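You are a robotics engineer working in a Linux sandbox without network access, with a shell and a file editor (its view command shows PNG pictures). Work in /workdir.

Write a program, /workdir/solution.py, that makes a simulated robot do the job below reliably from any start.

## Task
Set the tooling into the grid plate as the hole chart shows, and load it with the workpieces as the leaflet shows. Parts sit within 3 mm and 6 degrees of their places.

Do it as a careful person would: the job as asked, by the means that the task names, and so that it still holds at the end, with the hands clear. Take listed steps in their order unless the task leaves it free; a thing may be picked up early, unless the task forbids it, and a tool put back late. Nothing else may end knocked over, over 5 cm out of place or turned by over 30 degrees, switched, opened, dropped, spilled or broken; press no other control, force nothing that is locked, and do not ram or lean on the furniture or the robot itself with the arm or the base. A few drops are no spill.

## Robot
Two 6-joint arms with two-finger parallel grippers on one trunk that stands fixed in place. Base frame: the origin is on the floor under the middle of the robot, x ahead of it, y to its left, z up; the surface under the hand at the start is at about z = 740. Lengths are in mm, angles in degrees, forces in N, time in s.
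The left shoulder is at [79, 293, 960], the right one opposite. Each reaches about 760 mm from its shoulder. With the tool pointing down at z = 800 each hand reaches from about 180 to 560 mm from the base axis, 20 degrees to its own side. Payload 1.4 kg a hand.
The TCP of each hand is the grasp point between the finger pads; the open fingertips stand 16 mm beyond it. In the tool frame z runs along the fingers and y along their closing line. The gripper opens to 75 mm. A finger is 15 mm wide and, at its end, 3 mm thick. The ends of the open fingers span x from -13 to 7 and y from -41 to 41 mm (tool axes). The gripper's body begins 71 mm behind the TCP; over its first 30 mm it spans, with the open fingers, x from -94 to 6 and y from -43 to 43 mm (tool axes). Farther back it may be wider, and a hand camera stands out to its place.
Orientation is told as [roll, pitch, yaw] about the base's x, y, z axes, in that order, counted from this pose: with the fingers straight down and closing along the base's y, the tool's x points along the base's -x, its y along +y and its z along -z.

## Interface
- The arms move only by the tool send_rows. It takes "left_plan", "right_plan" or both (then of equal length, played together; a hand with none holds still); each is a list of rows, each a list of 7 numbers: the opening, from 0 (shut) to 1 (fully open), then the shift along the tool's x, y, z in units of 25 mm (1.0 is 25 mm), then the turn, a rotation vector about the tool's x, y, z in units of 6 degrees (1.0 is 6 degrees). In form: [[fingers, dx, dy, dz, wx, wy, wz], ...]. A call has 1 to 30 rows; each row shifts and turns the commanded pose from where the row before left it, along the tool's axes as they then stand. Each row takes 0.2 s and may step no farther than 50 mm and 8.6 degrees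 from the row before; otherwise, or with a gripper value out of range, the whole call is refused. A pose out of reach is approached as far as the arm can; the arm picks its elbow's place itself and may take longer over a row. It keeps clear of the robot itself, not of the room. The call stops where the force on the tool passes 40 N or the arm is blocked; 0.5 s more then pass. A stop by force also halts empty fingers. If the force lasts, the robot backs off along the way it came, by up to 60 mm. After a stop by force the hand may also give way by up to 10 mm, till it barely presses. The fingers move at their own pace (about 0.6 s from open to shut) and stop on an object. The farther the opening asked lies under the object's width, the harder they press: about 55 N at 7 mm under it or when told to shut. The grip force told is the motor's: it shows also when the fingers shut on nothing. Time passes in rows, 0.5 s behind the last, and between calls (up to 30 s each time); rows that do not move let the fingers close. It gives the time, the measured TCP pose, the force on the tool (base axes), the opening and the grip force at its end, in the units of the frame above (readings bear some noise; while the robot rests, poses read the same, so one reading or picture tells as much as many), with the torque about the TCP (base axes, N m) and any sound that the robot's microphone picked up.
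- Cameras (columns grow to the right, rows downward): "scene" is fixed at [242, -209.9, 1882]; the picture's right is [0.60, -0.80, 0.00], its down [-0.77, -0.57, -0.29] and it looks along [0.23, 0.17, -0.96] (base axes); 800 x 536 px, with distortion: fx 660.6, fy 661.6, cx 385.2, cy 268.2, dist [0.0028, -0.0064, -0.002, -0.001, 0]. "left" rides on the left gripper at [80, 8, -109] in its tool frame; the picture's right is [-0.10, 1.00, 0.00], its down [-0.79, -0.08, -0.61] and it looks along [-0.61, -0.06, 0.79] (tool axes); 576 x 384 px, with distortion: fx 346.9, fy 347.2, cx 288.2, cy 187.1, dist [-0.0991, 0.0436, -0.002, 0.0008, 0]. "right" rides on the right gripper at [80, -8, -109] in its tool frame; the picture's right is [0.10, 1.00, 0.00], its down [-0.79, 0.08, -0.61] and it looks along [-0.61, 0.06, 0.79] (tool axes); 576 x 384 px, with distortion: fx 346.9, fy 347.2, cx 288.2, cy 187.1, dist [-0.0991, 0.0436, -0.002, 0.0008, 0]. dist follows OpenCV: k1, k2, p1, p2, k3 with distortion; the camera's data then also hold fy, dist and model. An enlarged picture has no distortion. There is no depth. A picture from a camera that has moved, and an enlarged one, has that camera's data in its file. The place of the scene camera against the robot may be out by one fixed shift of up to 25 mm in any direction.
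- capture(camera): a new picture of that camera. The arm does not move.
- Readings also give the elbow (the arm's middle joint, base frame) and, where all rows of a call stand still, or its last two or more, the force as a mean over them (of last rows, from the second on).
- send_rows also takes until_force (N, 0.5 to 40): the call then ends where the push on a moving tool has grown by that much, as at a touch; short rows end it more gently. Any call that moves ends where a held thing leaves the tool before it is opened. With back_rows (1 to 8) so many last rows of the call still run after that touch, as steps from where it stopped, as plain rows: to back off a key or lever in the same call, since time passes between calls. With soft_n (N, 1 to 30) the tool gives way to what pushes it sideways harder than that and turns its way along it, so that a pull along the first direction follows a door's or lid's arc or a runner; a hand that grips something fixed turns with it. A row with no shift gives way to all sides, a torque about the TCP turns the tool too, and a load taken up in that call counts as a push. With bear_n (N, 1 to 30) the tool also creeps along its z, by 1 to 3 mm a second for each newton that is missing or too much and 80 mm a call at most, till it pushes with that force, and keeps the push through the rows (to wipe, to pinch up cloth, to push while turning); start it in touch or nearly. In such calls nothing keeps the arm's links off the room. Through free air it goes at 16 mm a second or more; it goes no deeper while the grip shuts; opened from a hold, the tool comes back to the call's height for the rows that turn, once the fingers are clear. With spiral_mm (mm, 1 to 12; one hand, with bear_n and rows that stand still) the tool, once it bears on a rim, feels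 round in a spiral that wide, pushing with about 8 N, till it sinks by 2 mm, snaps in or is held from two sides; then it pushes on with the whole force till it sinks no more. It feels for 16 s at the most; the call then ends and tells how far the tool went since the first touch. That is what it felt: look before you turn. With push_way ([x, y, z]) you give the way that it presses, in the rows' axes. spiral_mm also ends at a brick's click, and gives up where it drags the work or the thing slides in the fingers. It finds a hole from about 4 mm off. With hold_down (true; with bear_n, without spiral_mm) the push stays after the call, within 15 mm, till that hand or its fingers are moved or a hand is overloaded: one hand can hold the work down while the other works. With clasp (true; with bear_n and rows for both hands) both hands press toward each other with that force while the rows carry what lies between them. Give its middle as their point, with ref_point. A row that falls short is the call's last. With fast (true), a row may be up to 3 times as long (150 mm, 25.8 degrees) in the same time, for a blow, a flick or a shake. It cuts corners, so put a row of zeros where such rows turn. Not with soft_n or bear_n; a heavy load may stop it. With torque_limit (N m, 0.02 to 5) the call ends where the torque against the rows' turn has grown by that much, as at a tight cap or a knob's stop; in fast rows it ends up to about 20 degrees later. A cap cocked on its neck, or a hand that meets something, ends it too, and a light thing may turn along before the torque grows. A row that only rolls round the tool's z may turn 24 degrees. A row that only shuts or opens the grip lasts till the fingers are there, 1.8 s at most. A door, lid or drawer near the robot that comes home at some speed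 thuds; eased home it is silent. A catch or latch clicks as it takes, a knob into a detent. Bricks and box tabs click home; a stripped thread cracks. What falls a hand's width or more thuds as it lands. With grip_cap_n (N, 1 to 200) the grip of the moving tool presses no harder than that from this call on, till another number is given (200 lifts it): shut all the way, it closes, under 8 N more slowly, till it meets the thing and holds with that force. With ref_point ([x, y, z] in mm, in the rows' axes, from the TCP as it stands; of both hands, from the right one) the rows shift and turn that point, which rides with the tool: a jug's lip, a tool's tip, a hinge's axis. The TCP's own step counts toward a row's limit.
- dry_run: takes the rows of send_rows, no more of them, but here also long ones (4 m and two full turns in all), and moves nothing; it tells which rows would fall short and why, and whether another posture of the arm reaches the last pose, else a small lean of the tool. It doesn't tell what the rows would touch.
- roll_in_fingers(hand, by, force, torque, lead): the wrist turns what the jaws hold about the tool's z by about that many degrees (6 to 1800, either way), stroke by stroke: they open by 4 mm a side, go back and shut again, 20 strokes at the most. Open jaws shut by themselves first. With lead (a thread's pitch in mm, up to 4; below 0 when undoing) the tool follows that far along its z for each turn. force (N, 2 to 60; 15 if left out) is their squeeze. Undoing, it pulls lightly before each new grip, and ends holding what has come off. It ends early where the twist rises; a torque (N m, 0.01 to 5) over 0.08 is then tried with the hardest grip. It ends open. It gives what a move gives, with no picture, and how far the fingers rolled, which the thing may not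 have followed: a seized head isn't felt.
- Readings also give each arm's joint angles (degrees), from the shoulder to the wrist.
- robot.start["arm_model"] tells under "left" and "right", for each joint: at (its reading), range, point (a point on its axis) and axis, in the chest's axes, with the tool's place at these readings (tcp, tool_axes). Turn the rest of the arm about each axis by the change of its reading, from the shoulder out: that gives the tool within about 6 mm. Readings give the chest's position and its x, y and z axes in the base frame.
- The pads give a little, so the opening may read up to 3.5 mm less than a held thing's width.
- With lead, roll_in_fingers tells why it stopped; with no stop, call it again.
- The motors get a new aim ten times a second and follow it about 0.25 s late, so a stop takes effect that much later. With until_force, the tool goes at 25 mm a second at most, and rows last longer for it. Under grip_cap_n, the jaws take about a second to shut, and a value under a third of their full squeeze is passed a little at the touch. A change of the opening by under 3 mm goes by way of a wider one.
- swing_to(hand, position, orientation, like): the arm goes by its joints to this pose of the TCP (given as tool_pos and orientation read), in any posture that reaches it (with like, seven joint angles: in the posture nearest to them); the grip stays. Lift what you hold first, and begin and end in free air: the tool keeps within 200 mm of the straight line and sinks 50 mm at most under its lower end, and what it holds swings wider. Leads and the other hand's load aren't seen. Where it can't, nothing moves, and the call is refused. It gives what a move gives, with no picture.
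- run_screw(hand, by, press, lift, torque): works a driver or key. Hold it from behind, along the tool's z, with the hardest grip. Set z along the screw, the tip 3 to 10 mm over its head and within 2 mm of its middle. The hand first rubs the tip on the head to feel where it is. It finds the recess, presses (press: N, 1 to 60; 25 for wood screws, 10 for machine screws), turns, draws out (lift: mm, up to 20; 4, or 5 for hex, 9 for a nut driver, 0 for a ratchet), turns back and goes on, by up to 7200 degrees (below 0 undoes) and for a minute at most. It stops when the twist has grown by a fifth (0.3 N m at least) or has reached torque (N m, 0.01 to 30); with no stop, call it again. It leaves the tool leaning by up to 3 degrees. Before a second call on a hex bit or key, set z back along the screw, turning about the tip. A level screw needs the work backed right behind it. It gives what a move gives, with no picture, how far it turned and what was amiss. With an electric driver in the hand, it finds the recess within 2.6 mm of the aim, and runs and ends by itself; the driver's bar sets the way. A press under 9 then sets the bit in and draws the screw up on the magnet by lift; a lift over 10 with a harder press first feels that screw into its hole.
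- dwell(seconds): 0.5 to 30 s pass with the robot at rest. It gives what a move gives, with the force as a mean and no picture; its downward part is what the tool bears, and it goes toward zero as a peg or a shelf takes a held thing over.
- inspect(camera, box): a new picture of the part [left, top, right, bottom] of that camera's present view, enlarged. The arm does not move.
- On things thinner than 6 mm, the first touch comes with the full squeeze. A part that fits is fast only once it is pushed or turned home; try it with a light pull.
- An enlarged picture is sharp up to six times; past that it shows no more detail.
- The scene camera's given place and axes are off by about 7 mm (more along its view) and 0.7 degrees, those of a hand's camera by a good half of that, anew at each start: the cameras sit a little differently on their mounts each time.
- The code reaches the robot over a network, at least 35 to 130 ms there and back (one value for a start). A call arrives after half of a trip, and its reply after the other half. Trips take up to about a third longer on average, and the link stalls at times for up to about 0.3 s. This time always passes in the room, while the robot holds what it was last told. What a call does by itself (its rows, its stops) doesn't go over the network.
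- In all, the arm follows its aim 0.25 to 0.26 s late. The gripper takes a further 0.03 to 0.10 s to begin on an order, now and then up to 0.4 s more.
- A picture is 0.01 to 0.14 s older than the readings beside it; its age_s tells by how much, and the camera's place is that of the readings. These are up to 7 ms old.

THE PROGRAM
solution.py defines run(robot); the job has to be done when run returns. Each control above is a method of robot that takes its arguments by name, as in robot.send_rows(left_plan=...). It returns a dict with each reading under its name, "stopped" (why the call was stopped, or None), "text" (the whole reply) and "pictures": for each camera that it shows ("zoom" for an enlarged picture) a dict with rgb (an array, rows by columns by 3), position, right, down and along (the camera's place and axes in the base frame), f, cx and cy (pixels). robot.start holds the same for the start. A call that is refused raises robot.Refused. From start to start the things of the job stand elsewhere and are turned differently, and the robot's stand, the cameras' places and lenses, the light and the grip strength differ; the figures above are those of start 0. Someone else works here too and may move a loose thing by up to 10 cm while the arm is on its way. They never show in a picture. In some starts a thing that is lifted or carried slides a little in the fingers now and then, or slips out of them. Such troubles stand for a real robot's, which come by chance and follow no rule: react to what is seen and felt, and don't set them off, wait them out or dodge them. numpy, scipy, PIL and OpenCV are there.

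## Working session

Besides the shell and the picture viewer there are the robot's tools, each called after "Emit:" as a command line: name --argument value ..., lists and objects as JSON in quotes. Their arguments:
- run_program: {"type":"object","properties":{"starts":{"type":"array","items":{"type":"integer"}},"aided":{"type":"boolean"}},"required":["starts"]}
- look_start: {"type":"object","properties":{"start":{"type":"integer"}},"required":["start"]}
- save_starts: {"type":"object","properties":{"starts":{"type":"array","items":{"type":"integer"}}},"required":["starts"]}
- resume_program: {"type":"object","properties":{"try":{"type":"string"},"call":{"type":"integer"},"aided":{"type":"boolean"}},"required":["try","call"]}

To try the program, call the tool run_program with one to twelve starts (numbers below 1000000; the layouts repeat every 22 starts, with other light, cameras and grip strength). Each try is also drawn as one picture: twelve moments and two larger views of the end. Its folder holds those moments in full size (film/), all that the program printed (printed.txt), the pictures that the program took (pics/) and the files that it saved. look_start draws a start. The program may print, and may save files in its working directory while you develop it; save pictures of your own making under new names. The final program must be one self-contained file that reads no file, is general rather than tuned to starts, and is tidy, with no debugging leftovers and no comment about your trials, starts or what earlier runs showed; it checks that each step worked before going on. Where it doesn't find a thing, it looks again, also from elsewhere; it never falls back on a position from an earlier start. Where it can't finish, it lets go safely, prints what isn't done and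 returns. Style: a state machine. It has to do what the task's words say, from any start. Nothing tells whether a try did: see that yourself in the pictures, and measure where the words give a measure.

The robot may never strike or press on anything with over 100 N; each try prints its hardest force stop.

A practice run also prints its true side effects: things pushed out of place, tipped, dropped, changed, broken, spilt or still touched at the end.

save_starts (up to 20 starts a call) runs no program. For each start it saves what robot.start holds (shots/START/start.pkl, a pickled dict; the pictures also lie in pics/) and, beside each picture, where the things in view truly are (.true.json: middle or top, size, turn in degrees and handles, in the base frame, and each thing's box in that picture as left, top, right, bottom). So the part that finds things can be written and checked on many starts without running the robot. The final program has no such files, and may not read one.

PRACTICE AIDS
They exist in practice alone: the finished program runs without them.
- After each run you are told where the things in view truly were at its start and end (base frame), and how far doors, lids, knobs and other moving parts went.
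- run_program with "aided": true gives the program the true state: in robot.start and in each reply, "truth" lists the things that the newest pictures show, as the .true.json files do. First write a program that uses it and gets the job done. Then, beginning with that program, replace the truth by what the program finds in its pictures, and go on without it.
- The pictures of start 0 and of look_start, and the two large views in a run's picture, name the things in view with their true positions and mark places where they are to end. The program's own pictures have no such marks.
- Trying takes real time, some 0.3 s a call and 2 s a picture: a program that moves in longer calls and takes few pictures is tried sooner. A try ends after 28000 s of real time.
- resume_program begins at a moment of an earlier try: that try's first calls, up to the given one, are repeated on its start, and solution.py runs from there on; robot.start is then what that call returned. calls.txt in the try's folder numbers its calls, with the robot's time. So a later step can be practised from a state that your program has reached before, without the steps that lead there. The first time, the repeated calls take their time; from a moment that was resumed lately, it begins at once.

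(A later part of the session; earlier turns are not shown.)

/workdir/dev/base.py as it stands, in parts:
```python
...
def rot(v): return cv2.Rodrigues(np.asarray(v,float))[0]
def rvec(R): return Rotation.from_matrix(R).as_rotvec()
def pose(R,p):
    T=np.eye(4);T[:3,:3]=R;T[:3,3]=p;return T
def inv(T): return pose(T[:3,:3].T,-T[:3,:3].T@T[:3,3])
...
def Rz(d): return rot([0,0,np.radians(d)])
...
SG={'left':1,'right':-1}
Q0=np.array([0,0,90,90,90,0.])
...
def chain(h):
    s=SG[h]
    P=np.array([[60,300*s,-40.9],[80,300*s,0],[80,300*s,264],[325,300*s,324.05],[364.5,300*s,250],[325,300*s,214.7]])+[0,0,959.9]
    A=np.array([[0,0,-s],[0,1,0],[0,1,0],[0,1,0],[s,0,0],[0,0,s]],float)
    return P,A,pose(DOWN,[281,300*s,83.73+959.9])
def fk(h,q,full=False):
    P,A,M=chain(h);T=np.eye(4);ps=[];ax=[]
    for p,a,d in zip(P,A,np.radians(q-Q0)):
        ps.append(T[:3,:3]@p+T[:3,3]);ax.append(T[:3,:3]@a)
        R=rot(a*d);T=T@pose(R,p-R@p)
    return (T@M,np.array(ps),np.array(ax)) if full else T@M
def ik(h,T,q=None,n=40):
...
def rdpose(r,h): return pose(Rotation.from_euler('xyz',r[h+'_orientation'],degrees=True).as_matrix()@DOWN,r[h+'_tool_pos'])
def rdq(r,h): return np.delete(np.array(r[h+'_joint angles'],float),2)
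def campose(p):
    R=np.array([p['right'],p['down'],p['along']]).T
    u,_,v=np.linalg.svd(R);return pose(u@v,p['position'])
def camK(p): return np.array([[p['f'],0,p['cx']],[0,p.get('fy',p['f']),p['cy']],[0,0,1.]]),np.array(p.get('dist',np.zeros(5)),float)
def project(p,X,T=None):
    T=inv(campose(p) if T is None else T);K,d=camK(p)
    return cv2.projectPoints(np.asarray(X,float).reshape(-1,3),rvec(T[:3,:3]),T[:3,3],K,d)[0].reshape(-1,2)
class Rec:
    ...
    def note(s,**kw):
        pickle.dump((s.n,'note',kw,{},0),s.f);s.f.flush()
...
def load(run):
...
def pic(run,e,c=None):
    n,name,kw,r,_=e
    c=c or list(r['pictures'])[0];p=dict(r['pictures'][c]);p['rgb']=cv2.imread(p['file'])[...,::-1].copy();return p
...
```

View /tmp/m.png

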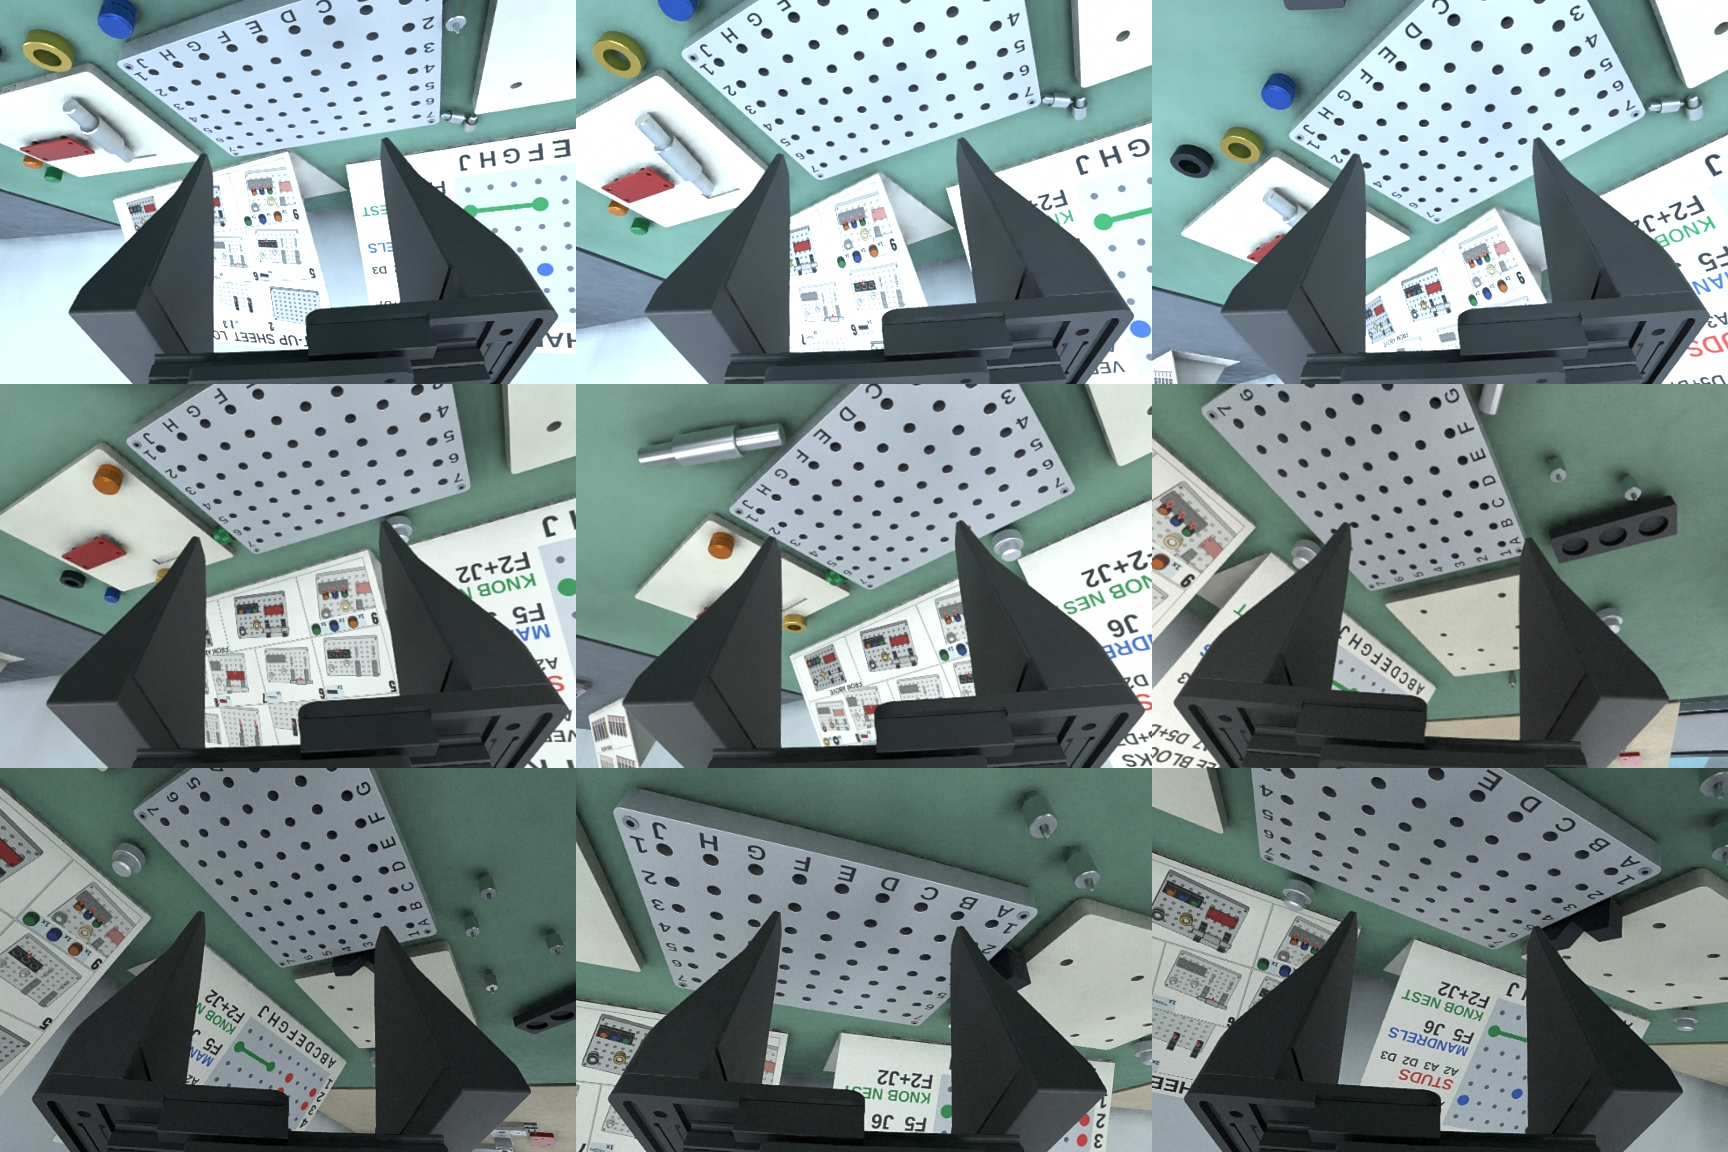

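```bash
cd /workdir; cat > dev/plate0.py <<'E'
import sys;sys.path.insert(0,'/workdir/dev')
from base import *
from scipy.spatial import cKDTree
G=np.array([[(r-3)*25,(4-c)*25,0] for r in range(7) for c in range(9)],float)
def rays(p,uv,T=None):
    T=campose(p) if T is None else T;K,d=camK(p)
    n=cv2.undistortPointsIter(np.asarray(uv,float).reshape(-1,1,2),K,d,None,None,(3,20,1e-9)).reshape(-1,2)
    return np.c_[n,np.ones(len(n))]@T[:3,:3].T,T[:3,3]
def onplane(p,uv,z,T=None):
    d,o=rays(p,uv,T);return o+d*((z-o[2])/d[:,2])[:,None]
def blobs(p,z=755,T=None):
    g=cv2.GaussianBlur(p['rgb'].astype(np.float32).mean(2),(0,0),.7)
    bg=cv2.morphologyEx(g,cv2.MORPH_CLOSE,np.ones((41,41),np.uint8))
    r=g/(bg+1);m=(r<.66).astype(np.uint8)
    out=[]
    for c in cv2.findContours(m,cv2.RETR_LIST,cv2.CHAIN_APPROX_NONE)[0]:
        if len(c)<8 or len(c)>300: continue
        x,y,w,h=cv2.boundingRect(c)
        if x<2 or y<2 or x+w>g.shape[1]-2 or y+h>g.shape[0]-2: continue
        mm=np.zeros((h+4,w+4),np.uint8);cv2.drawContours(mm,[c],-1,1,-1,offset=(2-x,2-y))
        if (m[y-2:y+h+2,x-2:x+w+2]*mm).sum()<.9*mm.sum(): continue
        mm=cv2.dilate(mm,np.ones((3,3),np.uint8))
        wt=np.clip((.82-r[y-2:y+h+2,x-2:x+w+2])/.3,0,1)*mm
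        M=cv2.moments(wt);u=np.array([M['m10'],M['m01']])/M['m00']+[x-2,y-2]
        C=np.array([[M['mu20'],M['mu11']],[M['mu11'],M['mu02']]])/M['m00']
        if M['m00']/(4*np.pi*np.sqrt(np.linalg.det(C)))<.88: continue
        X=onplane(p,[u,u+[1,0],u+[0,1]],z,T)[:,:2];J=(X[1:]-X[0]).T
        d=4*np.sqrt(np.linalg.eigvalsh(J@C@J.T))
        if d[0]>5.5 and d[1]<13: out.append([*u,*X[0],*d])
    return np.array(out)
def lattice(B,yaw):
    X=B[:,2:4];tr=cKDTree(X);best={}
    ex=Rz(yaw)[:2,:2]*25
    for s in range(len(X)):
        if s in best.values(): continue
        cells={(0,0):s}
        for k in [(1,0),(-1,0),(0,1),(0,-1),(1,1),(-1,-1),(1,-1),(-1,1)]:
            d,j=tr.query(X[s]+ex@k)
            if d<8: cells[k]=j
        if len(cells)<7: continue
        for it in range(9):
            H=cv2.findHomography(np.array(list(cells),float),X[list(cells.values())])[0]
            cand=list({(a+i,b+j) for a,b in cells for i in(-1,0,1) for j in(-1,0,1)})
            d,j=tr.query(cv2.perspectiveTransform(np.array(cand,float)[None],H)[0])
            cells={c:jj for c,dd,jj in zip(cand,d,j) if dd<2}
            if len(cells)<7: break
        if len(cells)>len(best): best=cells
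    return best
def pnp(p,X,uv,T0):
    K,d=camK(p);Ti=inv(T0)
    ok,r,t=cv2.solvePnP(X,np.ascontiguousarray(uv),K,d,rvec(Ti[:3,:3]).copy(),Ti[:3,3].copy(),True)
    T=inv(pose(rot(r),t.ravel()));return T,np.sqrt(((project(p,X,T)-uv)**2).mean())
if __name__=='__main__':
  for run in sys.argv[1:]:
    L=load(run)
    e=[e for e in L if e[1]=='inspect'][0];p=pic(run,e)
    yaw=[t for t in L[0][3]['truth'] if 'name' in t['name']][0]['yaw']+90
    B=blobs(p);c=lattice(B,yaw);ij=np.array(list(c));b=B[list(c.values())];ij=ij-(ij.max(0)+ij.min(0))/2
    M=cv2.estimateAffinePartial2D(ij*25,b[:,2:4].copy())[0]
    P=pose(Rz(np.degrees(np.arctan2(M[1,0],M[0,0]))),[*M[:,2],755]);print(len(c),M.ravel(),np.hypot(*M[0,:2])*25,b[:,4:].mean(0))
    yaw=np.degrees(np.arctan2(M[1,0],M[0,0]))
    D=[];prev=None
    for e in L:
        if e[1]=='send_rows': prev,last=locals().get('last'),e[3]
        if e[1]=='note': note=e[2]
        if e[1]=='capture' and e[2]['camera']!='scene':
            h=e[2]['camera'];p=pic(run,e);B=blobs(p);c=lattice(B,yaw)
            if len(c)<15: print('few',len(c));continue
            ij=np.array(list(c));b=B[list(c.values())]
            T,rms=pnp(p,np.c_[ij*25.,0*ij[:,0]],b[:,:2],inv(pose(P[:3,:3],[*B[c.get((0,0),0),2:4],755]))@campose(p))
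            pr=inv(P)@campose(p)
            tc=np.linalg.inv(campose(p))@rdpose(last,h)
            sh=np.round(((pr@tc)[:2,3]-(T@tc)[:2,3])/25);sh=np.clip(sh,[-3,-4]-ij.min(0),[3,4]-ij.max(0));T[:2,3]+=25*sh
            q,_=ik(h,rdpose(last,h),rdq(last,h));qc,_=ik(h,note['cmd'],q)
            D.append(dict(h=h,T=T,read=campose(p),tool=rdpose(last,h),q=q,qc=qc,qprev=rdq(prev,h),uv=b[:,:2],X=np.c_[(ij+sh)*25.,0*ij[:,0]],p={k:v for k,v in p.items() if k!='rgb'}))
            if len(D)%5==0:print(h,len(c),round(rms,2),(P@T@tc)[:3,3]-rdpose(last,h)[:3,3],np.degrees(rvec(rdpose(last,h)[:3,:3].T@(P@T@tc)[:3,:3])),q-qc,q-rdq(last,h))
    pickle.dump((P,D),open(run+'/cal.pkl','wb'))
E
python dev/plate0.py runs/006_start1{3,1,4}
```

```text
63 [  1.01  -0.01 547.47   0.01   1.01  52.7 ] 25.176084703277525 [8.71 8.8 ]
left 57 0.06 [ 15.8  -17.5   -7.73] [-1.87 -1.11  2.89] [-0.22  0.83  0.13 -0.77 -0.63 -0.85] [ 0.07  0.01 -0.02  0.07  0.04 -0.02]
left 57 0.05 [ 13.28 -18.45  -6.01] [-1.56  0.82  2.7 ] [ 0.41  1.   -0.7   0.81  0.62  0.51] [-0.04  0.06 -0.09  0.12 -0.06  0.05]
left 51 0.07 [ 14.25 -17.81  -6.62] [-1.8  -0.42  2.75] [-0.18  0.87 -0.13  0.4  -0.51 -0.65] [-0.01 -0.02  0.05 -0.02  0.08 -0.03]
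left 59 0.05 [ 13.03 -18.29  -6.7 ] [-1.56  0.76  2.61] [ 0.32 -0.82  0.62 -0.16  0.33  0.63] [-0.02  0.   -0.09  0.1  -0.01 -0.04]
left 48 0.05 [ 15.35 -17.7   -5.02] [-1.69  0.49  2.48] [-0.25 -1.35  1.97 -1.6  -0.49 -0.47] [-0.01  0.06 -0.09  0.11 -0.01 -0.04]
right 56 0.04 [ 11.58 -27.67  -8.24] [0.65 1.66 2.35] [ 0.03 -0.    0.48 -0.46  0.26  0.37] [-0.01  0.13 -0.15  0.11 -0.07 -0.04]
right 59 0.05 [ 10.57 -26.3   -8.11] [0.66 1.43 2.28] [ 0.1   0.09 -0.25 -0.24  0.26  0.13] [-0.03 -0.08  0.07 -0.06  0.    0.05]
right 56 0.07 [ 11.99 -22.67 -11.23] [ 1.24 -0.35  1.96] [-0.23  1.09 -0.36 -0.74 -0.49 -0.68] [-0.   -0.04 -0.06  0.09  0.03  0.07]
right 46 0.07 [ 13.28 -28.56  -9.95] [-0.2   1.53  2.65] [ 0.28 -0.12 -0.59 -0.64  0.62  0.59] [ 0.08 -0.09  0.15 -0.08  0.06  0.09]
right 58 0.05 [ 11.12 -26.33  -9.25] [0.1  1.44 2.45] [ 0.15  1.24 -0.83 -0.54 -0.66  0.46] [ 0.04 -0.05  0.13 -0.12  0.03  0.03]
right 56 0.04 [ 11.96 -27.91  -8.42] [0.2  1.64 2.42] [ 0.2  -0.67  0.2  -0.46  0.25  0.44] [ 0.03  0.06 -0.25  0.11 -0.02  0.05]
63 [  1.01  -0.01 541.28   0.01   1.01  11.19] 25.36820873625956 [8.79 8.9 ]
left 52 0.06 [  8.79 -22.34  -2.56] [ 2.07 -2.92 -2.76] [-0.2   0.79  0.01 -0.63 -0.27 -0.34] [-0.05 -0.02  0.02  0.   -0.03  0.02]
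left 58 0.06 [  9.7  -17.67  -0.81] [-1.82 -3.74 -0.61] [ 0.47  0.72 -0.59  0.38  0.75  0.69] [-0.05  0.01 -0.02 -0.06 -0.05  0.04]
left 55 0.06 [ 10.64 -17.89  -1.34] [ 1.19 -3.62 -2.18] [-0.2   0.9  -0.46  0.54 -0.41 -0.39] [ 0.02 -0.01 -0.09  0.09  0.01  0.06]
left 55 0.06 [  9.77 -16.21  -0.06] [-1.85 -3.65  0.26] [ 0.33 -0.51  0.5   0.13  0.48  0.66] [-0.02  0.04 -0.01  0.03  0.02 -0.03]
left 53 0.06 [  9.56 -16.99  -5.6 ] [-0.96 -3.95 -1.35] [-0.02  0.22  1.65 -0.89 -0.5  -0.31] [ 0.   -0.02  0.05  0.01 -0.06 -0.02]
right 54 0.04 [ 10.38 -15.75  -8.34] [0.08 1.81 0.52] [-0.11  0.08  1.01 -0.68  0.36  0.47] [-0.   -0.05  0.07 -0.04 -0.03  0.02]
right 55 0.05 [  9.76 -12.61  -8.38] [1.02 1.36 0.16] [ 0.27 -1.03  1.26 -0.82  0.73  0.49] [-0.02  0.02 -0.02  0.07 -0.05 -0.1 ]
right 59 0.06 [ 10.89 -16.24 -11.82] [0.98 1.4  0.  ] [-0.3   1.2  -0.94  0.97 -0.65  0.41] [ 0.07  0.01 -0.05 -0.03  0.03  0.02]
right 59 0.05 [  9.58 -14.15  -9.71] [ 1.1   1.3  -0.09] [ 0.25 -1.35  1.37 -1.11  0.61  0.31] [ 0.03  0.01 -0.12  0.09 -0.   -0.06]
right 60 0.05 [ 10.68 -15.39 -11.29] [1.22 1.58 0.07] [-0.36  0.77 -0.02  0.24 -0.72 -0.78] [-0.04 -0.02 -0.04  0.05 -0.03 -0.07]
right 40 0.07 [ 10.14 -17.39 -10.38] [0.33 1.73 0.77] [-0.69  0.73 -0.68  1.2  -0.77 -0.82] [-0.01 -0.05  0.02  0.08 -0.    0.  ]
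63 [  1.    -0.01 574.84   0.01   1.    21.53] 25.011772735577626 [8.54 8.75]
left 34 0.08 [-5.77  2.27 -7.73] [-0.36  0.58 -0.69] [ 0.2   0.9  -0.73  0.5   0.97  0.62] [ 0.    0.04  0.02  0.05 -0.05 -0.08]
left 53 0.06 [-4.5   4.08 -8.1 ] [-0.15  0.85 -0.93] [-0.29  1.07 -0.51  0.62 -0.67 -0.75] [ 0.04 -0.02 -0.06  0.02 -0.05 -0.05]
left 53 0.05 [-6.65  1.61 -6.09] [ 0.15  0.41 -1.14] [ 0.23 -1.23  1.16 -0.3   0.92  0.76] [ 0.03 -0.07  0.11 -0.07  0.07  0.  ]
left 25 0.06 [-2.72  3.85 -8.82] [-0.58  0.55 -0.88] [-0.23  0.58  0.43 -0.68 -0.48 -0.47] [-0.05 -0.06 -0.03  0.04  0.    0.03]
left 56 0.06 [-3.56  4.51 -7.8 ] [-0.57  0.58 -0.96] [-0.25 -1.24  1.24 -0.25 -0.59 -0.64] [ 0.05  0.01  0.02 -0.04  0.01  0.03]
right 58 0.04 [-0.33  0.65 -5.83] [ 2.84  0.86 -5.84] [ 0.19 -0.89  1.2  -1.    0.86  0.33] [-0.01  0.04 -0.11  0.1   0.01 -0.02]
right 52 0.06 [-4.24 -4.08 -8.42] [ 1.66 -2.86 -5.72] [-0.25  1.02  0.06 -1.19 -0.31 -0.46] [ 0.07  0.03  0.04  0.03  0.05 -0.04]
right 41 0.07 [-0.18  0.94 -7.66] [ 1.56  2.12 -5.68] [ 0.21  0.07 -0.47 -0.43  0.56  0.4 ] [-0.02  0.07  0.01 -0.04 -0.05 -0.02]
right 60 0.04 [-0.88  1.12 -7.53] [ 2.09  1.45 -5.8 ] [ 0.41  1.37 -0.87 -0.44 -0.43  0.2 ] [-0.01 -0.09 -0.01  0.01  0.04 -0.07]
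right 49 0.04 [ 0.37  2.3  -6.01] [ 2.28  1.75 -5.82] [ 0.21 -1.    1.23 -1.12  0.72  0.32] [-0.01 -0.04  0.03 -0.06 -0.07 -0.04]
right 52 0.06 [ -0.49   1.75 -10.88] [ 2.2   1.8  -5.67] [ 0.32 -0.37  0.76 -0.73  0.59  0.49] [ 0.02 -0.13  0.14 -0.08  0.02  0.05]
```

```bash
cd /workdir; cat > dev/cal1.py <<'E'
import sys;sys.path.insert(0,'/workdir/dev')
from base import *
from scipy.optimize import least_squares
def loo(F,Y,lam=1e-6):
    H=F@np.linalg.solve(F.T@F+lam*np.eye(F.shape[1]),F.T);r=(Y-H@Y)/(1-np.diag(H))[:,None];return np.sqrt((r**2).mean(0))
for run in sys.argv[1:]:
    P,D=pickle.load(open(run+'/cal.pkl','rb'))
    for h in SG:
        d=[x for x in D if x['h']==h]
        tcs=np.array([inv(x['tool'])@x['read'] for x in d])
        tc=pose(Rotation.from_matrix(tcs[:,:3,:3]).mean().as_matrix(),tcs[:,:3,3].mean(0))
        print(run,h,len(d),'cam in tool',tc[:3,3],tcs[:,:3,3].std(0))
        Y=[];Q=[];S=[]
        for x in d:
            A=x['read']@inv(tc);B=P@x['T']@inv(tc)
            q,_=ik(h,A,x['q'])
            Y.append(np.r_[B[:3,3]-A[:3,3],np.degrees(rvec(A[:3,:3].T@B[:3,:3]))]);Q.append(q);S.append(np.tanh((q-x['qprev'])/1))
        Y=np.array(Y);Q=np.array(Q);S=np.array(S);Qn=np.radians(Q-Q.mean(0))
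        one=np.ones((len(Y),1))
        print(' const',loo(one,Y));print(' lin  ',loo(np.c_[one,Qn],Y));print(' lin+s',loo(np.c_[one,Qn,S],Y))
        for name,nb in(('off',0),('gain',1),('back',2),('quad',3)):
            def res(z):
                Pz=pose(rot(z[:3]/57.3),z[3:6]);C=pose(rot(z[6:9]/57.3),z[9:12]);o=[]
                for x,q,qn,s in zip(d,Q,Qn,S):
                    dq=z[12:18]+(nb>0)*z[18:24]*qn+(nb>1)*z[24:30]*s+(nb>2)*z[30:36]*qn**2
                    A=fk(h,q+dq)@C;B=P@Pz@x['T']@inv(tc)
                    o.append(np.r_[B[:3,3]-A[:3,3],3*np.degrees(rvec(A[:3,:3].T@B[:3,:3]))])
                return np.r_[np.ravel(o),z*.01]
            z=least_squares(res,np.zeros(36),max_nfev=8).x
            print(' ',name,np.sqrt((res(z)[:-36].reshape(-1,6)**2).mean(0))/[1,1,1,3,3,3],z[12:18],z[18:24] if nb else '',z[24:30] if nb>1 else '')
        print(np.linalg.lstsq(np.c_[one,Qn],Y)[0].T)
E
python dev/cal1.py runs/006_start1{3,1,4}
```

```text
runs/006_start13 left 28 cam in tool [  80.1     8.29 -110.08] [0.33 0.24 0.16]
 const [1.09 6.77 0.92 0.24 0.96 0.12]
 lin   [0.53 6.36 0.41 0.24 0.07 0.11]
 lin+s [ 1.43 36.63  1.33  0.62  0.22  0.04]
  off [1.07 5.6  0.45 0.19 0.14 0.09] [ 1.64  3.48  0.62 -0.84  1.28 -0.68]  
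  gain [1.43 5.33 0.57 0.15 0.09 0.18] [ 1.96  3.41 -0.42 -0.43  1.43 -0.01] [-2.68 -0.26 -0.34 -0.25 -1.02 -0.66] 
  back [1.44 5.29 0.58 0.17 0.12 0.17] [ 1.84  3.11 -0.41 -0.32  1.45 -0.77] [-2.7  -0.36 -0.56 -0.07 -0.75 -0.69] [-0.01  0.02  0.03 -0.14 -0.04  0.01]
  quad [1.38 4.95 0.8  0.11 0.21 0.33] [ 0.87  1.73 -1.2  -0.43  1.35 -0.24] [-4.58 -0.85 -0.4   0.31 -0.96 -0.78] [ 0.06  0.04  0.01 -0.17  0.06 -0.01]
[[ 14.64   6.37   3.24   2.     3.32  -1.97   0.  ]
 [-16.4   48.13 -35.97 -43.19 -30.52  -1.49 -15.2 ]
 [ -6.13  -5.19  -0.38   0.29   1.81   4.91  -1.57]
 [ -1.64   0.78   0.95   1.01   0.78  -0.18  -0.33]
 [  0.11  -0.17  -0.14  -0.53  -0.55  -0.12  -1.63]
 [  2.68   0.17   0.2    0.25  -0.02   0.5   -0.15]]
runs/006_start13 right 28 cam in tool [  79.76   -7.09 -109.24] [0.35 0.28 0.29]
 const [1.01 2.11 1.64 0.51 0.73 0.27]
 lin   [1.05 0.78 0.74 0.31 0.2  0.1 ]
 lin+s [1.43 0.45 1.   0.39 0.19 0.09]
  off [0.47 0.63 0.48 0.06 0.08 0.09] [-2.72  0.53  0.16  0.84  0.56  2.15]  
  gain [0.41 0.6  0.44 0.06 0.08 0.09] [-2.71  0.75 -0.18  1.01  0.57  2.03] [-0.57  0.07  0.02 -0.11 -0.27 -0.08] 
  back [0.24 0.27 0.28 0.04 0.05 0.05] [-2.75  0.71  0.14  0.93  0.5   1.97] [ 0.08  0.18 -0.16 -0.22 -0.19 -0.03] [-0.15 -0.05  0.02 -0.   -0.1  -0.05]
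  quad [0.22 0.26 0.27 0.04 0.05 0.05] [-2.74  0.63  0.11  0.94  0.48  1.98] [ 0.14  0.23 -0.09 -0.2  -0.06 -0.04] [-0.15 -0.04  0.02 -0.   -0.1  -0.05]
[[ 11.25   4.72   8.62   8.76   5.27  -1.98  -1.  ]
 [-25.78 -14.63  -4.75  -3.87  -0.19   5.02   5.25]
 [ -9.74  -5.22   5.71   8.02  10.52   1.27  -0.63]
 [  0.79  -0.28   0.15  -0.05   0.21   0.36   0.73]
 [  0.96   1.06  -0.68  -1.05  -0.82  -0.68  -1.2 ]
 [  2.29  -0.39  -0.1    0.05   0.21  -1.25   0.19]]
runs/006_start11 left 28 cam in tool [  80.41    7.77 -110.35] [0.21 0.33 0.22]
 const [1.15 6.55 2.78 2.09 0.65 0.87]
 lin   [1.31 6.03 2.34 0.3  0.62 0.14]
 lin+s [38.88 74.74 65.42  8.2   7.51  0.64]
  off [1.38 5.17 1.81 0.24 0.32 0.12] [ 0.71  2.52  0.01 -4.21 -0.28  0.29]  
  gain [1.6  5.   1.66 0.25 0.29 0.16] [ 0.78  4.2  -1.47 -4.82 -0.06  1.05] [-2.41 -1.37 -0.39 -0.03 -1.06 -0.55] 
  back [1.59 4.98 1.61 0.26 0.3  0.16] [ 0.78  4.07 -1.44 -4.74 -0.03  0.41] [-2.47 -1.34 -0.28  0.29 -0.99 -0.57] [ 0.02 -0.02 -0.1  -0.18 -0.01  0.04]
  quad [1.56 4.72 1.58 0.23 0.28 0.25] [ 0.75  2.6  -1.06 -3.81 -0.13  1.59] [-3.56 -1.37 -0.73 -0.17 -1.96 -0.5 ] [ 0.08  0.07 -0.05 -0.18  0.07  0.04]
[[  9.62  -6.88  -2.6   -6.11  -4.78   0.16   2.02]
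 [-17.33  20.   -45.28 -51.27 -32.96   3.94 -11.58]
 [ -2.05   8.14 -25.03 -27.43 -24.93  -1.87  -1.84]
 [ -0.39  -1.63   0.1    0.45   0.32   0.77   3.85]
 [ -3.58   2.89   6.58   6.93   4.74  -0.87  -0.07]
 [ -1.25   0.24   0.25   0.2    0.    -3.94  -0.16]]
runs/006_start11 right 28 cam in tool [  80.69   -7.11 -109.59] [0.41 0.37 0.22]
 const [1.25 5.28 1.12 0.84 0.44 0.39]
 lin   [1.01 5.78 0.56 0.18 0.38 0.14]
 lin+s [0.76 7.49 0.39 0.17 0.39 0.07]
  off [1.06 4.25 0.6  0.29 0.24 0.16] [-0.76  4.82  0.54  1.09  0.15  0.17]  
  gain [1.23 3.83 0.65 0.18 0.17 0.16] [-1.68  2.02  0.66  2.57 -0.1  -0.3 ] [-3.47 -0.32 -1.19 -1.16 -2.54 -0.41] 
  back [1.2  3.78 0.52 0.16 0.16 0.12] [-1.72  1.79  0.9   2.57 -0.09 -0.3 ] [-2.66 -0.29 -1.41 -1.27 -2.24 -0.32] [-0.14 -0.03  0.05  0.   -0.1  -0.05]
  quad [1.07 2.95 0.39 0.17 0.17 0.31] [-2.02  1.34  0.38  2.48 -0.48  0.78] [-2.06 -0.04 -0.97 -0.97 -1.47 -0.36] [-0.08 -0.04  0.05  0.03 -0.03 -0.04]
[[ 10.39   7.1    6.42   5.68   3.94  -2.66   1.03]
 [-14.25 -66.12  22.17  24.1   13.14  26.41   0.31]
 [ -9.44  -4.81   4.24   5.69   7.54   0.69  -0.05]
 [  0.58  -0.26   0.07   0.16   0.33   0.75   1.32]
 [  1.41   0.21  -2.5   -2.23  -1.4    0.27  -0.69]
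 [  0.42   0.71   0.62   0.6    0.49  -2.16  -0.02]]
runs/006_start14 left 28 cam in tool [  80.23    8.17 -110.03] [0.2  0.2  0.15]
 const [1.36 1.16 0.68 0.3  0.12 0.19]
 lin   [0.53 1.06 0.44 0.07 0.08 0.11]
 lin+s [0.75 0.52 0.8  0.13 0.11 0.07]
  off [0.5  0.9  0.47 0.07 0.07 0.1 ] [-0.25  0.56  0.83 -0.13 -0.44  0.3 ]  
  gain [0.41 0.84 0.4  0.06 0.05 0.09] [-0.28  0.83  0.31  0.3  -0.49  0.27] [-0.8   0.28  0.15 -0.08 -0.77 -0.11] 
  back [0.2  0.31 0.32 0.04 0.04 0.04] [-0.32  0.56  0.42  0.31 -0.55  0.33] [-0.08  0.37  0.13 -0.1  -0.25 -0.04] [-0.15 -0.03 -0.01 -0.01 -0.11 -0.05]
  quad [0.2  0.31 0.3  0.04 0.04 0.04] [-0.32  0.51  0.47  0.29 -0.55  0.28] [-0.01  0.39  0.14 -0.1  -0.22 -0.03] [-0.15 -0.03 -0.01 -0.01 -0.12 -0.05]
[[-4.97  7.09 -1.45 -1.48  1.65 -1.28  0.38]
 [ 2.53  6.3  -0.78 -1.88 -2.21 -1.4   0.51]
 [-7.44 -3.01 -3.48 -1.96 -0.08 -1.62  0.42]
 [-0.05 -0.57 -0.05  0.03  0.17  0.48 -0.61]
 [ 0.58 -0.67 -0.45 -0.44 -0.36  1.   -0.09]
 [-1.01 -0.12  0.13 -0.18 -0.55  0.59  0.07]]
runs/006_start14 right 28 cam in tool [  80.16   -7.07 -109.42] [0.3  0.19 0.21]
 const [1.9  2.79 1.48 0.6  1.84 0.08]
 lin   [0.61 1.34 0.85 0.73 0.21 0.09]
 lin+s [1.81 3.59 5.12 2.18 0.58 0.18]
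  off [0.5  0.66 0.57 0.06 0.08 0.09] [ 1.41  0.01  1.31 -0.78  3.09 -3.17]  
  gain [0.42 0.6  0.5  0.06 0.06 0.08] [ 1.42  0.36  0.75 -0.48  3.12 -3.18] [-0.84  0.12  0.04 -0.2  -0.31 -0.12] 
  back [0.21 0.18 0.35 0.03 0.04 0.03] [ 1.39  0.58  1.08 -0.64  3.05 -3.19] [-0.17  0.2  -0.13 -0.21 -0.29 -0.07] [-0.14 -0.04  0.03  0.01 -0.08 -0.03]
  quad [0.21 0.19 0.34 0.03 0.04 0.03] [ 1.39  0.53  1.11 -0.7   3.03 -3.19] [-0.17  0.16 -0.15 -0.2  -0.24 -0.08] [-0.14 -0.04  0.03  0.01 -0.08 -0.03]
[[-1.59  6.78  5.78  6.79  6.27 -1.64 -4.39]
 [-0.95  0.55 -6.92 -7.93 -1.72 -6.36 -0.7 ]
 [-7.92  0.    1.45  1.85  2.4  12.89 -5.33]
 [ 2.3  -1.98 -1.82 -2.3  -1.64  2.08 -0.27]
 [ 0.12  0.88  0.13 -0.17 -0.1  -1.6  -2.62]
 [-5.74  0.01  0.25  0.2   0.   -0.15  0.06]]
```

```bash
cd /workdir; cat > dev/cal2.py <<'E'
import sys;sys.path.insert(0,'/workdir/dev')
from base import *
from scipy.optimize import least_squares
def grav(h,q):
    T,ps,ax=fk(h,q,True)
    ms=[(1,1.5,(ps[1]+ps[2])/2),(2,1.0,(ps[2]+ps[3])/2),(3,.5,(ps[3]+ps[4])/2),(4,.4,ps[5]),(5,.7,T[:3,3]+T[:3,:3]@[-44,0,-90])]
    return np.array([sum(m*np.cross(p-ps[j],[0,0,-9.81e-3])@ax[j] for k,m,p in ms if k>=j) for j in range(6)])
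for run in sys.argv[1:]:
    P,D=pickle.load(open(run+'/cal.pkl','rb'))
    TC={}
    for h in SG:
        d=[x for x in D if x['h']==h]
        tcs=np.array([inv(x['tool'])@x['read'] for x in d])
        TC[h]=tc=pose(Rotation.from_matrix(tcs[:,:3,:3]).mean().as_matrix(),[80.15,8,-110.05] if h=='left' else [80.15,-7.6,-109.25])
        for x in d:
            x['q'],_=ik(h,x['read']@inv(tc),x['q']);x['s']=np.tanh((x['q']-x['qprev'])/.5);x['g']=grav(h,x['q'])
    for free in (0,1):
      def res(z):
        Pz=P@pose(Rz(z[0]),z[1:4]);o=[]
        for x in D:
            h=x['h'];w=z[4:].reshape(2,-1)[int(h=='right')]
            A=pose(rot(w[24:27]/57.3),w[27:30])@fk(h,x['q']+w[:6]+w[6:12]*x['s']+w[12:18]*x['g'])@TC[h]@pose(rot(w[18:21]/57.3),w[21:24])@inv(TC[h]);B=Pz@x['T']@inv(TC[h])
            o.append(np.r_[B[:3,3]-A[:3,3],5*np.degrees(rvec(A[:3,:3].T@B[:3,:3]))])
        pr=np.r_[[0]*4,np.tile(np.r_[[.1]*6,[.3]*6,[.5]*6,[.7]*3,[.07]*3,[.01 if free else 100]*6],2)]
        return np.r_[np.ravel(o),z*pr]
      z=np.zeros(64)
      for it in range(2 if not free else 1):
        z=least_squares(res,z,max_nfev=6).x
        r=res(z)[:-64].reshape(-1,6)
        for x,rr in zip(D,r): x['T'][:2,3]-=25*np.round(rr[:2]/25)
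      print(run,free,np.sqrt((r**2).mean(0))/[1,1,1,5,5,5],'plate',(P@pose(Rz(z[0]),z[1:4]))[:3,3],z[0]+np.degrees(np.arctan2(P[1,0],P[0,0])))
      for w in z[4:].reshape(2,-1): print('  off',w[:6],'back',w[6:12],'grav',w[12:18],'cam',w[18:24],'base',w[24:] if free else '')
E
python dev/cal2.py runs/006_start1{3,1,4}
```

```text
runs/006_start13 0 [0.33 0.42 0.95 0.06 0.08 0.08] plate [526.96  73.53 764.65] 0.04777606029600934
  off [ 0.54 -0.95  1.09 -0.07  1.83 -2.31] back [-0.17 -0.04 -0.    0.01 -0.08 -0.09] grav [ 0.    0.04 -0.06  0.32  0.05 -0.  ] cam [-0.3   0.08  0.2  -2.92  0.72 -4.4 ] base 
  off [ 0.36  0.45 -0.64  1.02  1.25  2.85] back [-0.15  0.01  0.03 -0.02 -0.09 -0.09] grav [-0.   -0.01  0.08  0.06  0.23  0.  ] cam [-0.06  0.03  0.09  0.52 -1.47 -7.45] base 
runs/006_start13 1 [0.2  0.29 0.28 0.03 0.04 0.04] plate [533.58  52.02 762.38] -2.4350835847191785
  off [-3.31  0.54  0.6  -0.39  1.32 -2.31] back [-0.16 -0.03  0.    0.02 -0.07 -0.05] grav [-0.    0.04  0.02  0.41  0.89  0.  ] cam [-0.19 -0.08  0.09 -2.25  0.42 -3.41] base [ 0.02 -1.42 -6.11  6.96  5.2  -2.54]
  off [-3.59  0.49 -0.3   0.81  0.53  3.05] back [-0.13 -0.04  0.02 -0.02 -0.09 -0.06] grav [-0.    0.05  0.05  0.23  0.66 -0.  ] cam [ 0.09  0.12  0.18  0.36 -2.29 -6.99] base [-0.16 -1.33  1.37  6.1  -4.56 -4.4 ]
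runs/006_start11 0 [0.69 0.55 1.25 0.14 0.2  0.07] plate [536.54   1.3  759.82] -2.3431053928837744
  off [ 2.11  0.7   0.07 -4.22 -0.07  0.59] back [-0.14 -0.08 -0.13 -0.06 -0.09 -0.05] grav [ 0.   -0.08  0.02 -0.08  0.15  0.  ] cam [-0.01  0.07  0.03  0.13  0.2   2.58] base 
  off [-2.32  0.14 -0.94  1.09  0.59  0.82] back [-0.16 -0.01  0.06  0.01 -0.08 -0.06] grav [-0.    0.    0.26  0.1   0.39  0.  ] cam [-0.2  -0.11 -0.11  1.6  -0.81 -1.42] base 
runs/006_start11 1 [0.69 0.51 1.16 0.13 0.19 0.05] plate [538.56  11.34 757.63] -1.8921350682896736
  off [-0.48  1.85 -0.02 -4.44 -0.06  0.64] back [-0.15 -0.07 -0.12 -0.05 -0.1  -0.04] grav [-0.   -0.09  0.04 -0.1   0.62  0.  ] cam [ 0.11  0.11  0.04 -0.12  0.14  2.87] base [-0.51 -0.78 -2.23  0.79  1.23  0.58]
  off [-4.96  0.53 -0.46  0.94  0.08  1.31] back [-0.16 -0.04  0.03 -0.   -0.09 -0.06] grav [0.   0.02 0.18 0.19 0.66 0.  ] cam [-0.13  0.   -0.25  1.37 -1.19 -1.14] base [-0.15 -0.8   3.21  1.92 -1.38 -3.21]
runs/006_start14 0 [0.26 0.29 0.68 0.04 0.06 0.07] plate [576.23  18.11 761.4 ] 0.07076493655377175
  off [ 0.05 -0.5   1.04 -0.04 -0.26  0.78] back [-0.14 -0.03 -0.   -0.01 -0.09 -0.06] grav [ 0.    0.03 -0.08  0.33  0.13 -0.  ] cam [-0.04  0.1   0.07 -0.38  1.43 -0.1 ] base 
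  off [ 1.28 -0.1   0.14 -0.5   3.54 -4.24] back [-0.15  0.01  0.04  0.   -0.09 -0.06] grav [ 0.   -0.01  0.13  0.15  0.25  0.  ] cam [-0.37 -0.02 -0.08 -1.37 -1.76 -1.05] base 
runs/006_start14 1 [0.21 0.23 0.36 0.03 0.04 0.03] plate [572.05  21.6  760.23] 0.4212664224518006
  off [-1.34 -0.13  0.86  0.03 -0.52  0.6 ] back [-0.15 -0.03 -0.   -0.02 -0.1  -0.05] grav [-0.    0.04 -0.03  0.31  0.59 -0.  ] cam [-0.02 -0.02 -0.05  0.29  1.91 -0.18] base [ 0.01 -0.72 -0.74  1.01 -1.45 -3.32]
  off [-1.63  0.2   0.91 -0.76  3.05 -4.28] back [-0.15 -0.03  0.03  0.01 -0.08 -0.03] grav [0.   0.04 0.02 0.26 0.67 0.  ] cam [-0.21  0.13  0.04 -1.95 -2.34 -0.64] base [ 0.13 -1.26  3.    1.68  1.39 -1.73]
```

```bash
cd /workdir; cat > dev/cal3.py <<'E'
import sys;sys.path.insert(0,'/workdir/dev')
from base import *
from scipy.optimize import least_squares
exec(open('dev/cal2.py').read().split('for run in')[0])
def fk2(h,q,dl,da):
    P,A,M=chain(h);T=np.eye(4)
    for p,a,d,l,w in zip(P,A,np.radians(q-Q0),dl,da):
        R=rot(w/57.3)@rot(a*d);T=T@pose(R,p-R@p+l)
    return T@M
for run in sys.argv[1:]:
    P,D=pickle.load(open(run+'/cal.pkl','rb'))
    TC={}
    for h in SG:
        d=[x for x in D if x['h']==h]
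        tcs=np.array([inv(x['tool'])@x['read'] for x in d])
        TC[h]=tc=pose(Rotation.from_matrix(tcs[:,:3,:3]).mean().as_matrix(),[80.15,8,-110.05] if h=='left' else [80.15,-7.6,-109.25])
        for x in d:
            x['q'],_=ik(h,x['read']@inv(tc),x['q']);x['s']=np.tanh((x['q']-x['qprev'])/.5);x['g']=grav(h,x['q'])
    z=np.zeros(6+2*66)
    for mode in ('plain','tilt','len','ang','gain'):
      sg=np.r_[[5]*6,[.02]*6,[.01,.02,.02,.05,.1,.01],[.4]*3,[4]*3,[3 if mode=='len' else 0]*18,[.5 if mode=='ang' else 0]*18,[1 if mode=='gain' else 0]*6]
      sg=np.r_[[2 if mode=='tilt' else 0]*2,[50]*4,sg,sg];act=sg>0
      def res(y):
        z=np.zeros(len(sg));z[act]=y
        Pz=P@pose(rot(z[:3]/57.3),z[3:6]);o=[]
        for x in D:
            h=x['h'];w=z[6:].reshape(2,-1)[int(h=='right')]
            A=fk2(h,x['q']+w[:6]+(w[6:12]+[-.15,-.03,0,0,-.09,-.05])*x['s']+(w[12:18]+[0,.04,.03,.3,.6,0])*x['g']+w[60:]*np.radians(x['q']-[25,40,70,50,90,0]),w[24:42].reshape(6,3),w[42:60].reshape(6,3))@TC[h]@pose(rot(w[18:21]/57.3),w[21:24])@inv(TC[h]);B=Pz@x['T']@inv(TC[h])
            o.append(np.r_[B[:3,3]-A[:3,3],5*np.degrees(rvec(A[:3,:3].T@B[:3,:3]))])
        return np.r_[np.ravel(o),y/sg[act]*.25]
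      for it in range(2 if mode=='plain' else 1):
        y=least_squares(res,z[act],max_nfev=4).x
        r=res(y)[:-len(y)].reshape(-1,6)
        for x,rr in zip(D,r): x['T'][:2,3]-=25*np.round(rr[:2]/25)
      z=np.zeros(len(sg));z[act]=y
      if mode=='plain':
          print([ (i,len(x['uv']),rr) for i,(x,rr) in enumerate(zip(D,r)) if abs(rr).max()>4]);D=[x for x,rr in zip(D,r) if abs(rr).max()<4]
      print(run,mode,np.sqrt((r**2).mean(0))/[1,1,1,5,5,5],'plate',(P@pose(Rz(z[0]),z[3:6]))[:3,3],z[:2],round(z[2]+np.degrees(np.arctan2(P[1,0],P[0,0])),2))
      if mode!='plain':
       for w in z[6:].reshape(2,-1): print('  off',w[:6],'cam',w[18:24],{'len':w[24:42].round(1),'ang':w[42:60],'gain':w[60:]}.get(mode,''))
E
python dev/cal3.py runs/006_start1{3,1,4}
```

```text
[(0, 61, array([ -3.24,  -0.24, -10.71,  -0.26,   0.98,   0.18])), (3, 40, array([ 8.35, -1.89,  5.99,  2.69,  2.15, -0.26])), (4, 57, array([ 4.59,  1.28, -1.54, -1.75, -1.57,  1.82])), (5, 51, array([ 0.66,  1.38, -5.63, -2.47, -1.88,  2.11])), (6, 47, array([ 4.87, -0.49,  3.51,  3.73,  2.03, -0.65])), (10, 44, array([ 4.76, -1.95,  3.87,  1.25,  2.01, -0.91])), (13, 58, array([ 6.02, -3.91,  5.71,  3.21,  0.88, -0.52])), (15, 52, array([ 3.43, -1.38,  4.54,  2.85,  1.68, -0.96])), (18, 59, array([ 3.27, -0.31, -3.1 , -4.54, -0.52,  1.66])), (24, 48, array([ 3.41, -4.22,  2.8 ,  2.5 ,  1.86, -0.71])), (25, 47, array([ 5.5 ,  1.23, -1.66, -3.  , -2.54,  1.14])), (40, 57, array([-4.4 ,  1.65, -0.98, -0.78, -1.13, -0.21])), (44, 46, array([ 5.32, -2.3 , -0.09, -1.8 , -0.93, -0.04]))]
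runs/006_start13 plain [2.71 1.78 2.64 0.33 0.28 0.15] plate [545.94  54.25 755.14] [0. 0.] -0.86
runs/006_start13 tilt [0.28 0.26 0.27 0.03 0.04 0.04] plate [523.58  71.98 752.49] [0.  1.4] -0.15
  off [ 0.58  0.54  0.53 -0.34  1.31 -2.31] cam [-0.1  -0.02  0.07 -2.58  1.03 -3.61] 
  off [ 0.08  0.77 -0.14  0.7   0.56  3.09] cam [ 0.1   0.16  0.14  0.31 -2.44 -6.81] 
runs/006_start13 len [0.25 0.3  0.31 0.06 0.06 0.07] plate [527.03  69.8  763.41] [0. 0.] -0.39
  off [ 0.69 -0.47  0.6  -0.33  1.84 -2.63] cam [-0.36  0.01  0.09 -2.54 -2.51 -1.72] [ 0.1  0.1  1.   0.9  0.2  1.  -0.1  0.2 -0.3 -0.4  0.2 -0.2  0.6  0.2  3.1  0.6 -3.2 -0.1]
  off [-0.39 -0.41 -0.18  1.06  1.31  2.6 ] cam [-0.14  0.18  0.15  0.3  -2.35 -6.37] [ 0.  -0.2 -1.  -4.5  0.  -1.  -0.   0.   0.2  1.2  0.   0.4  0.7  0.  -1.5  0.7  4.7  2. ]
runs/006_start13 ang [0.18 0.22 0.25 0.03 0.04 0.04] plate [527.3   71.88 763.6 ] [0. 0.] -0.23
  off [ 0.57  0.05  0.56 -0.48  1.14 -2.5 ] cam [-0.19 -0.09  0.01 -2.47  0.63 -3.47] [ 0.22 -0.98 -0.01 -0.01  0.   -0.01 -0.04  0.01  0.04 -0.01 -0.   -0.07  0.01  0.31  0.13  0.28 -0.11 -0.02]
  off [ 0.1   0.5  -0.15  0.82  0.34  2.98] cam [ 0.07  0.2   0.17  0.5  -2.47 -6.91] [-0.17 -1.19  0.    0.09  0.01 -0.01  0.09 -0.    0.    0.06  0.01 -0.08 -0.   -0.05  0.01 -0.4  -0.07 -0.03]
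runs/006_start13 gain [0.3  0.38 0.83 0.05 0.07 0.08] plate [526.84  74.02 765.12] [0. 0.] 0.19
  off [ 0.49 -1.26  0.82 -0.09  1.81 -2.28] cam [-0.14  0.1   0.18 -3.2   0.39 -3.8 ] [ 0.15  0.3  -0.12 -0.3   0.51 -0.06]
  off [ 0.43  0.33 -0.28  0.88  1.29  2.81] cam [-0.05  0.11  0.1   0.35 -1.06 -7.63] [-0.07  0.11  0.27  0.36  0.21 -0.08]
[(3, 41, array([ 4.03, -2.91,  7.73, -5.71, -6.33,  0.59]))]
runs/006_start11 plain [1.02 0.88 1.44 0.22 0.21 0.08] plate [540.3   10.65 755.95] [0. 0.] -1.17
runs/006_start11 tilt [0.28 0.26 0.29 0.04 0.07 0.04] plate [533.94   1.13 757.63] [0.31 0.71] -2.49
  off [ 2.17  0.07 -0.71 -3.64 -0.12  0.58] cam [ 0.02 -0.02 -0.01 -0.05  1.52  2.06] 
  off [-2.49 -0.26  0.32  1.2   0.02  1.01] cam [-0.17 -0.07 -0.08  1.46 -0.92 -1.56] 
runs/006_start11 len [0.24 0.26 0.31 0.05 0.08 0.07] plate [534.03   0.67 762.7 ] [0. 0.] -2.56
  off [ 2.5  -0.39 -0.79 -3.58  0.01  0.77] cam [-0.15  0.06  0.05 -0.24  0.69  1.88] [-0.2  2.1 -0.3 -0.2  0.3 -0.3  0.   0.3 -0.9 -0.8  0.3 -0.4  0.5  0.3  0.8  0.5 -1.  -0.6]
  off [-2.52 -0.64  0.17  1.28  0.58  0.85] cam [-0.22 -0.12 -0.14  1.97 -0.29 -1.83] [ 0.2 -2.   0.3 -2.5  0.2  0.3 -0.1  0.2 -0.4  0.6  0.2  0.2  0.6  0.2 -1.1  0.6  3.5  0.7]
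runs/006_start11 ang [0.23 0.25 0.29 0.03 0.07 0.04] plate [536.01  -0.25 762.91] [0. 0.] -2.56
  off [ 2.21  0.12 -0.73 -3.54 -0.03  0.69] cam [-0.01  0.01  0.    0.06  0.74  2.44] [-0.16 -0.55 -0.02 -0.29  0.   -0.09  0.07 -0.01  0.09  0.08 -0.04 -0.   -0.   -0.08 -0.07 -0.03 -0.11  0.01]
  off [-2.66 -0.02  0.25  1.42  0.17  1.  ] cam [-0.1  -0.05 -0.07  1.48 -0.15 -2.09] [-0.26 -0.97 -0.03  0.14 -0.    0.11 -0.08  0.    0.02 -0.05  0.01  0.1  -0.   -0.12 -0.15  0.08 -0.09 -0.01]
runs/006_start11 gain [0.26 0.33 0.54 0.05 0.08 0.06] plate [535.66   0.69 763.63] [0. 0.] -2.36
  off [ 2.17 -0.7  -0.38 -3.67 -0.01  0.66] cam [-0.12  0.03  0.03 -0.29  0.49  2.4 ] [ 0.07 -0.14 -0.26 -0.26  0.1  -0.03]
  off [-2.36 -0.66  0.48  1.2   0.58  0.86] cam [-0.14 -0.12 -0.13  1.53  0.22 -2.05] [ 0.23 -0.22 -0.23 -0.05  0.3  -0.  ]
[]
runs/006_start14 plain [0.49 0.44 0.82 0.06 0.09 0.06] plate [575.87  21.08 756.16] [0. 0.] -0.12
runs/006_start14 tilt [0.23 0.24 0.36 0.04 0.04 0.03] plate [573.51  18.41 752.83] [0.1  0.93] 0.04
  off [-0.    0.37  0.44 -0.1  -0.54  0.83] cam [ 0.03  0.03  0.02 -0.13  1.81  0.03] 
  off [ 1.21  0.02  0.75 -0.71  3.04 -4.12] cam [-0.26  0.02  0.02 -1.31 -2.34 -0.49] 
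runs/006_start14 len [0.21 0.25 0.35 0.04 0.05 0.05] plate [575.68  15.56 762.06] [0. 0.] -0.12
  off [-0.12 -0.42  0.42  0.08 -0.22  0.45] cam [-0.14 -0.03 -0.03  0.3   0.55  0.47] [ 0.  -2.6  0.4 -3.8  0.   0.4 -0.1  0.   0.1  1.3  0.   0.3  1.2  0.   0.4  1.2 -2.3 -0. ]
  off [ 0.77 -0.83  0.59 -0.37  3.54 -4.61] cam [-0.45  0.04  0.05 -2.09 -2.   -1.77] [-0.   2.6 -0.4 -5.5 -0.3 -0.4 -0.1 -0.3  0.3  1.  -0.3  0.2  0.9 -0.3 -0.5  0.9  3.1  0.1]
runs/006_start14 ang [0.21 0.22 0.36 0.03 0.04 0.03] plate [576.26  18.36 761.79] [0. 0.] 0.03
  off [ 0.06 -0.05  0.49 -0.24 -1.09  0.51] cam [-0.03 -0.06 -0.05 -0.08  1.39  0.18] [ 0.01 -0.6  -0.   -0.1  -0.    0.11 -0.03  0.   -0.02  0.04 -0.    0.07 -0.01  0.28  0.17  0.76 -0.06  0.01]
  off [ 1.27  0.12  0.8  -1.25  2.99 -4.21] cam [-0.21  0.07  0.06 -1.22 -2.4  -0.41] [ 0.07 -1.15  0.01  0.07  0.   -0.02  0.12  0.01  0.    0.05 -0.01 -0.11 -0.03  0.57  0.05 -0.17 -0.02  0.04]
runs/006_start14 gain [0.24 0.28 0.68 0.04 0.06 0.06] plate [576.56  18.45 761.42] [0. 0.] 0.1
  off [ 0.01 -0.34  0.45  0.01 -0.26  0.78] cam [-0.02  0.09  0.07 -0.33  1.39 -0.01] [ 0.03  0.19  0.09  0.01  0.31 -0.04]
  off [ 1.34 -0.22  0.43 -0.75  3.54 -4.32] cam [-0.28 -0.03 -0.02 -1.28 -1.03 -2.19] [-0.31 -0.07  0.18  0.35  0.28 -0.17]
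```

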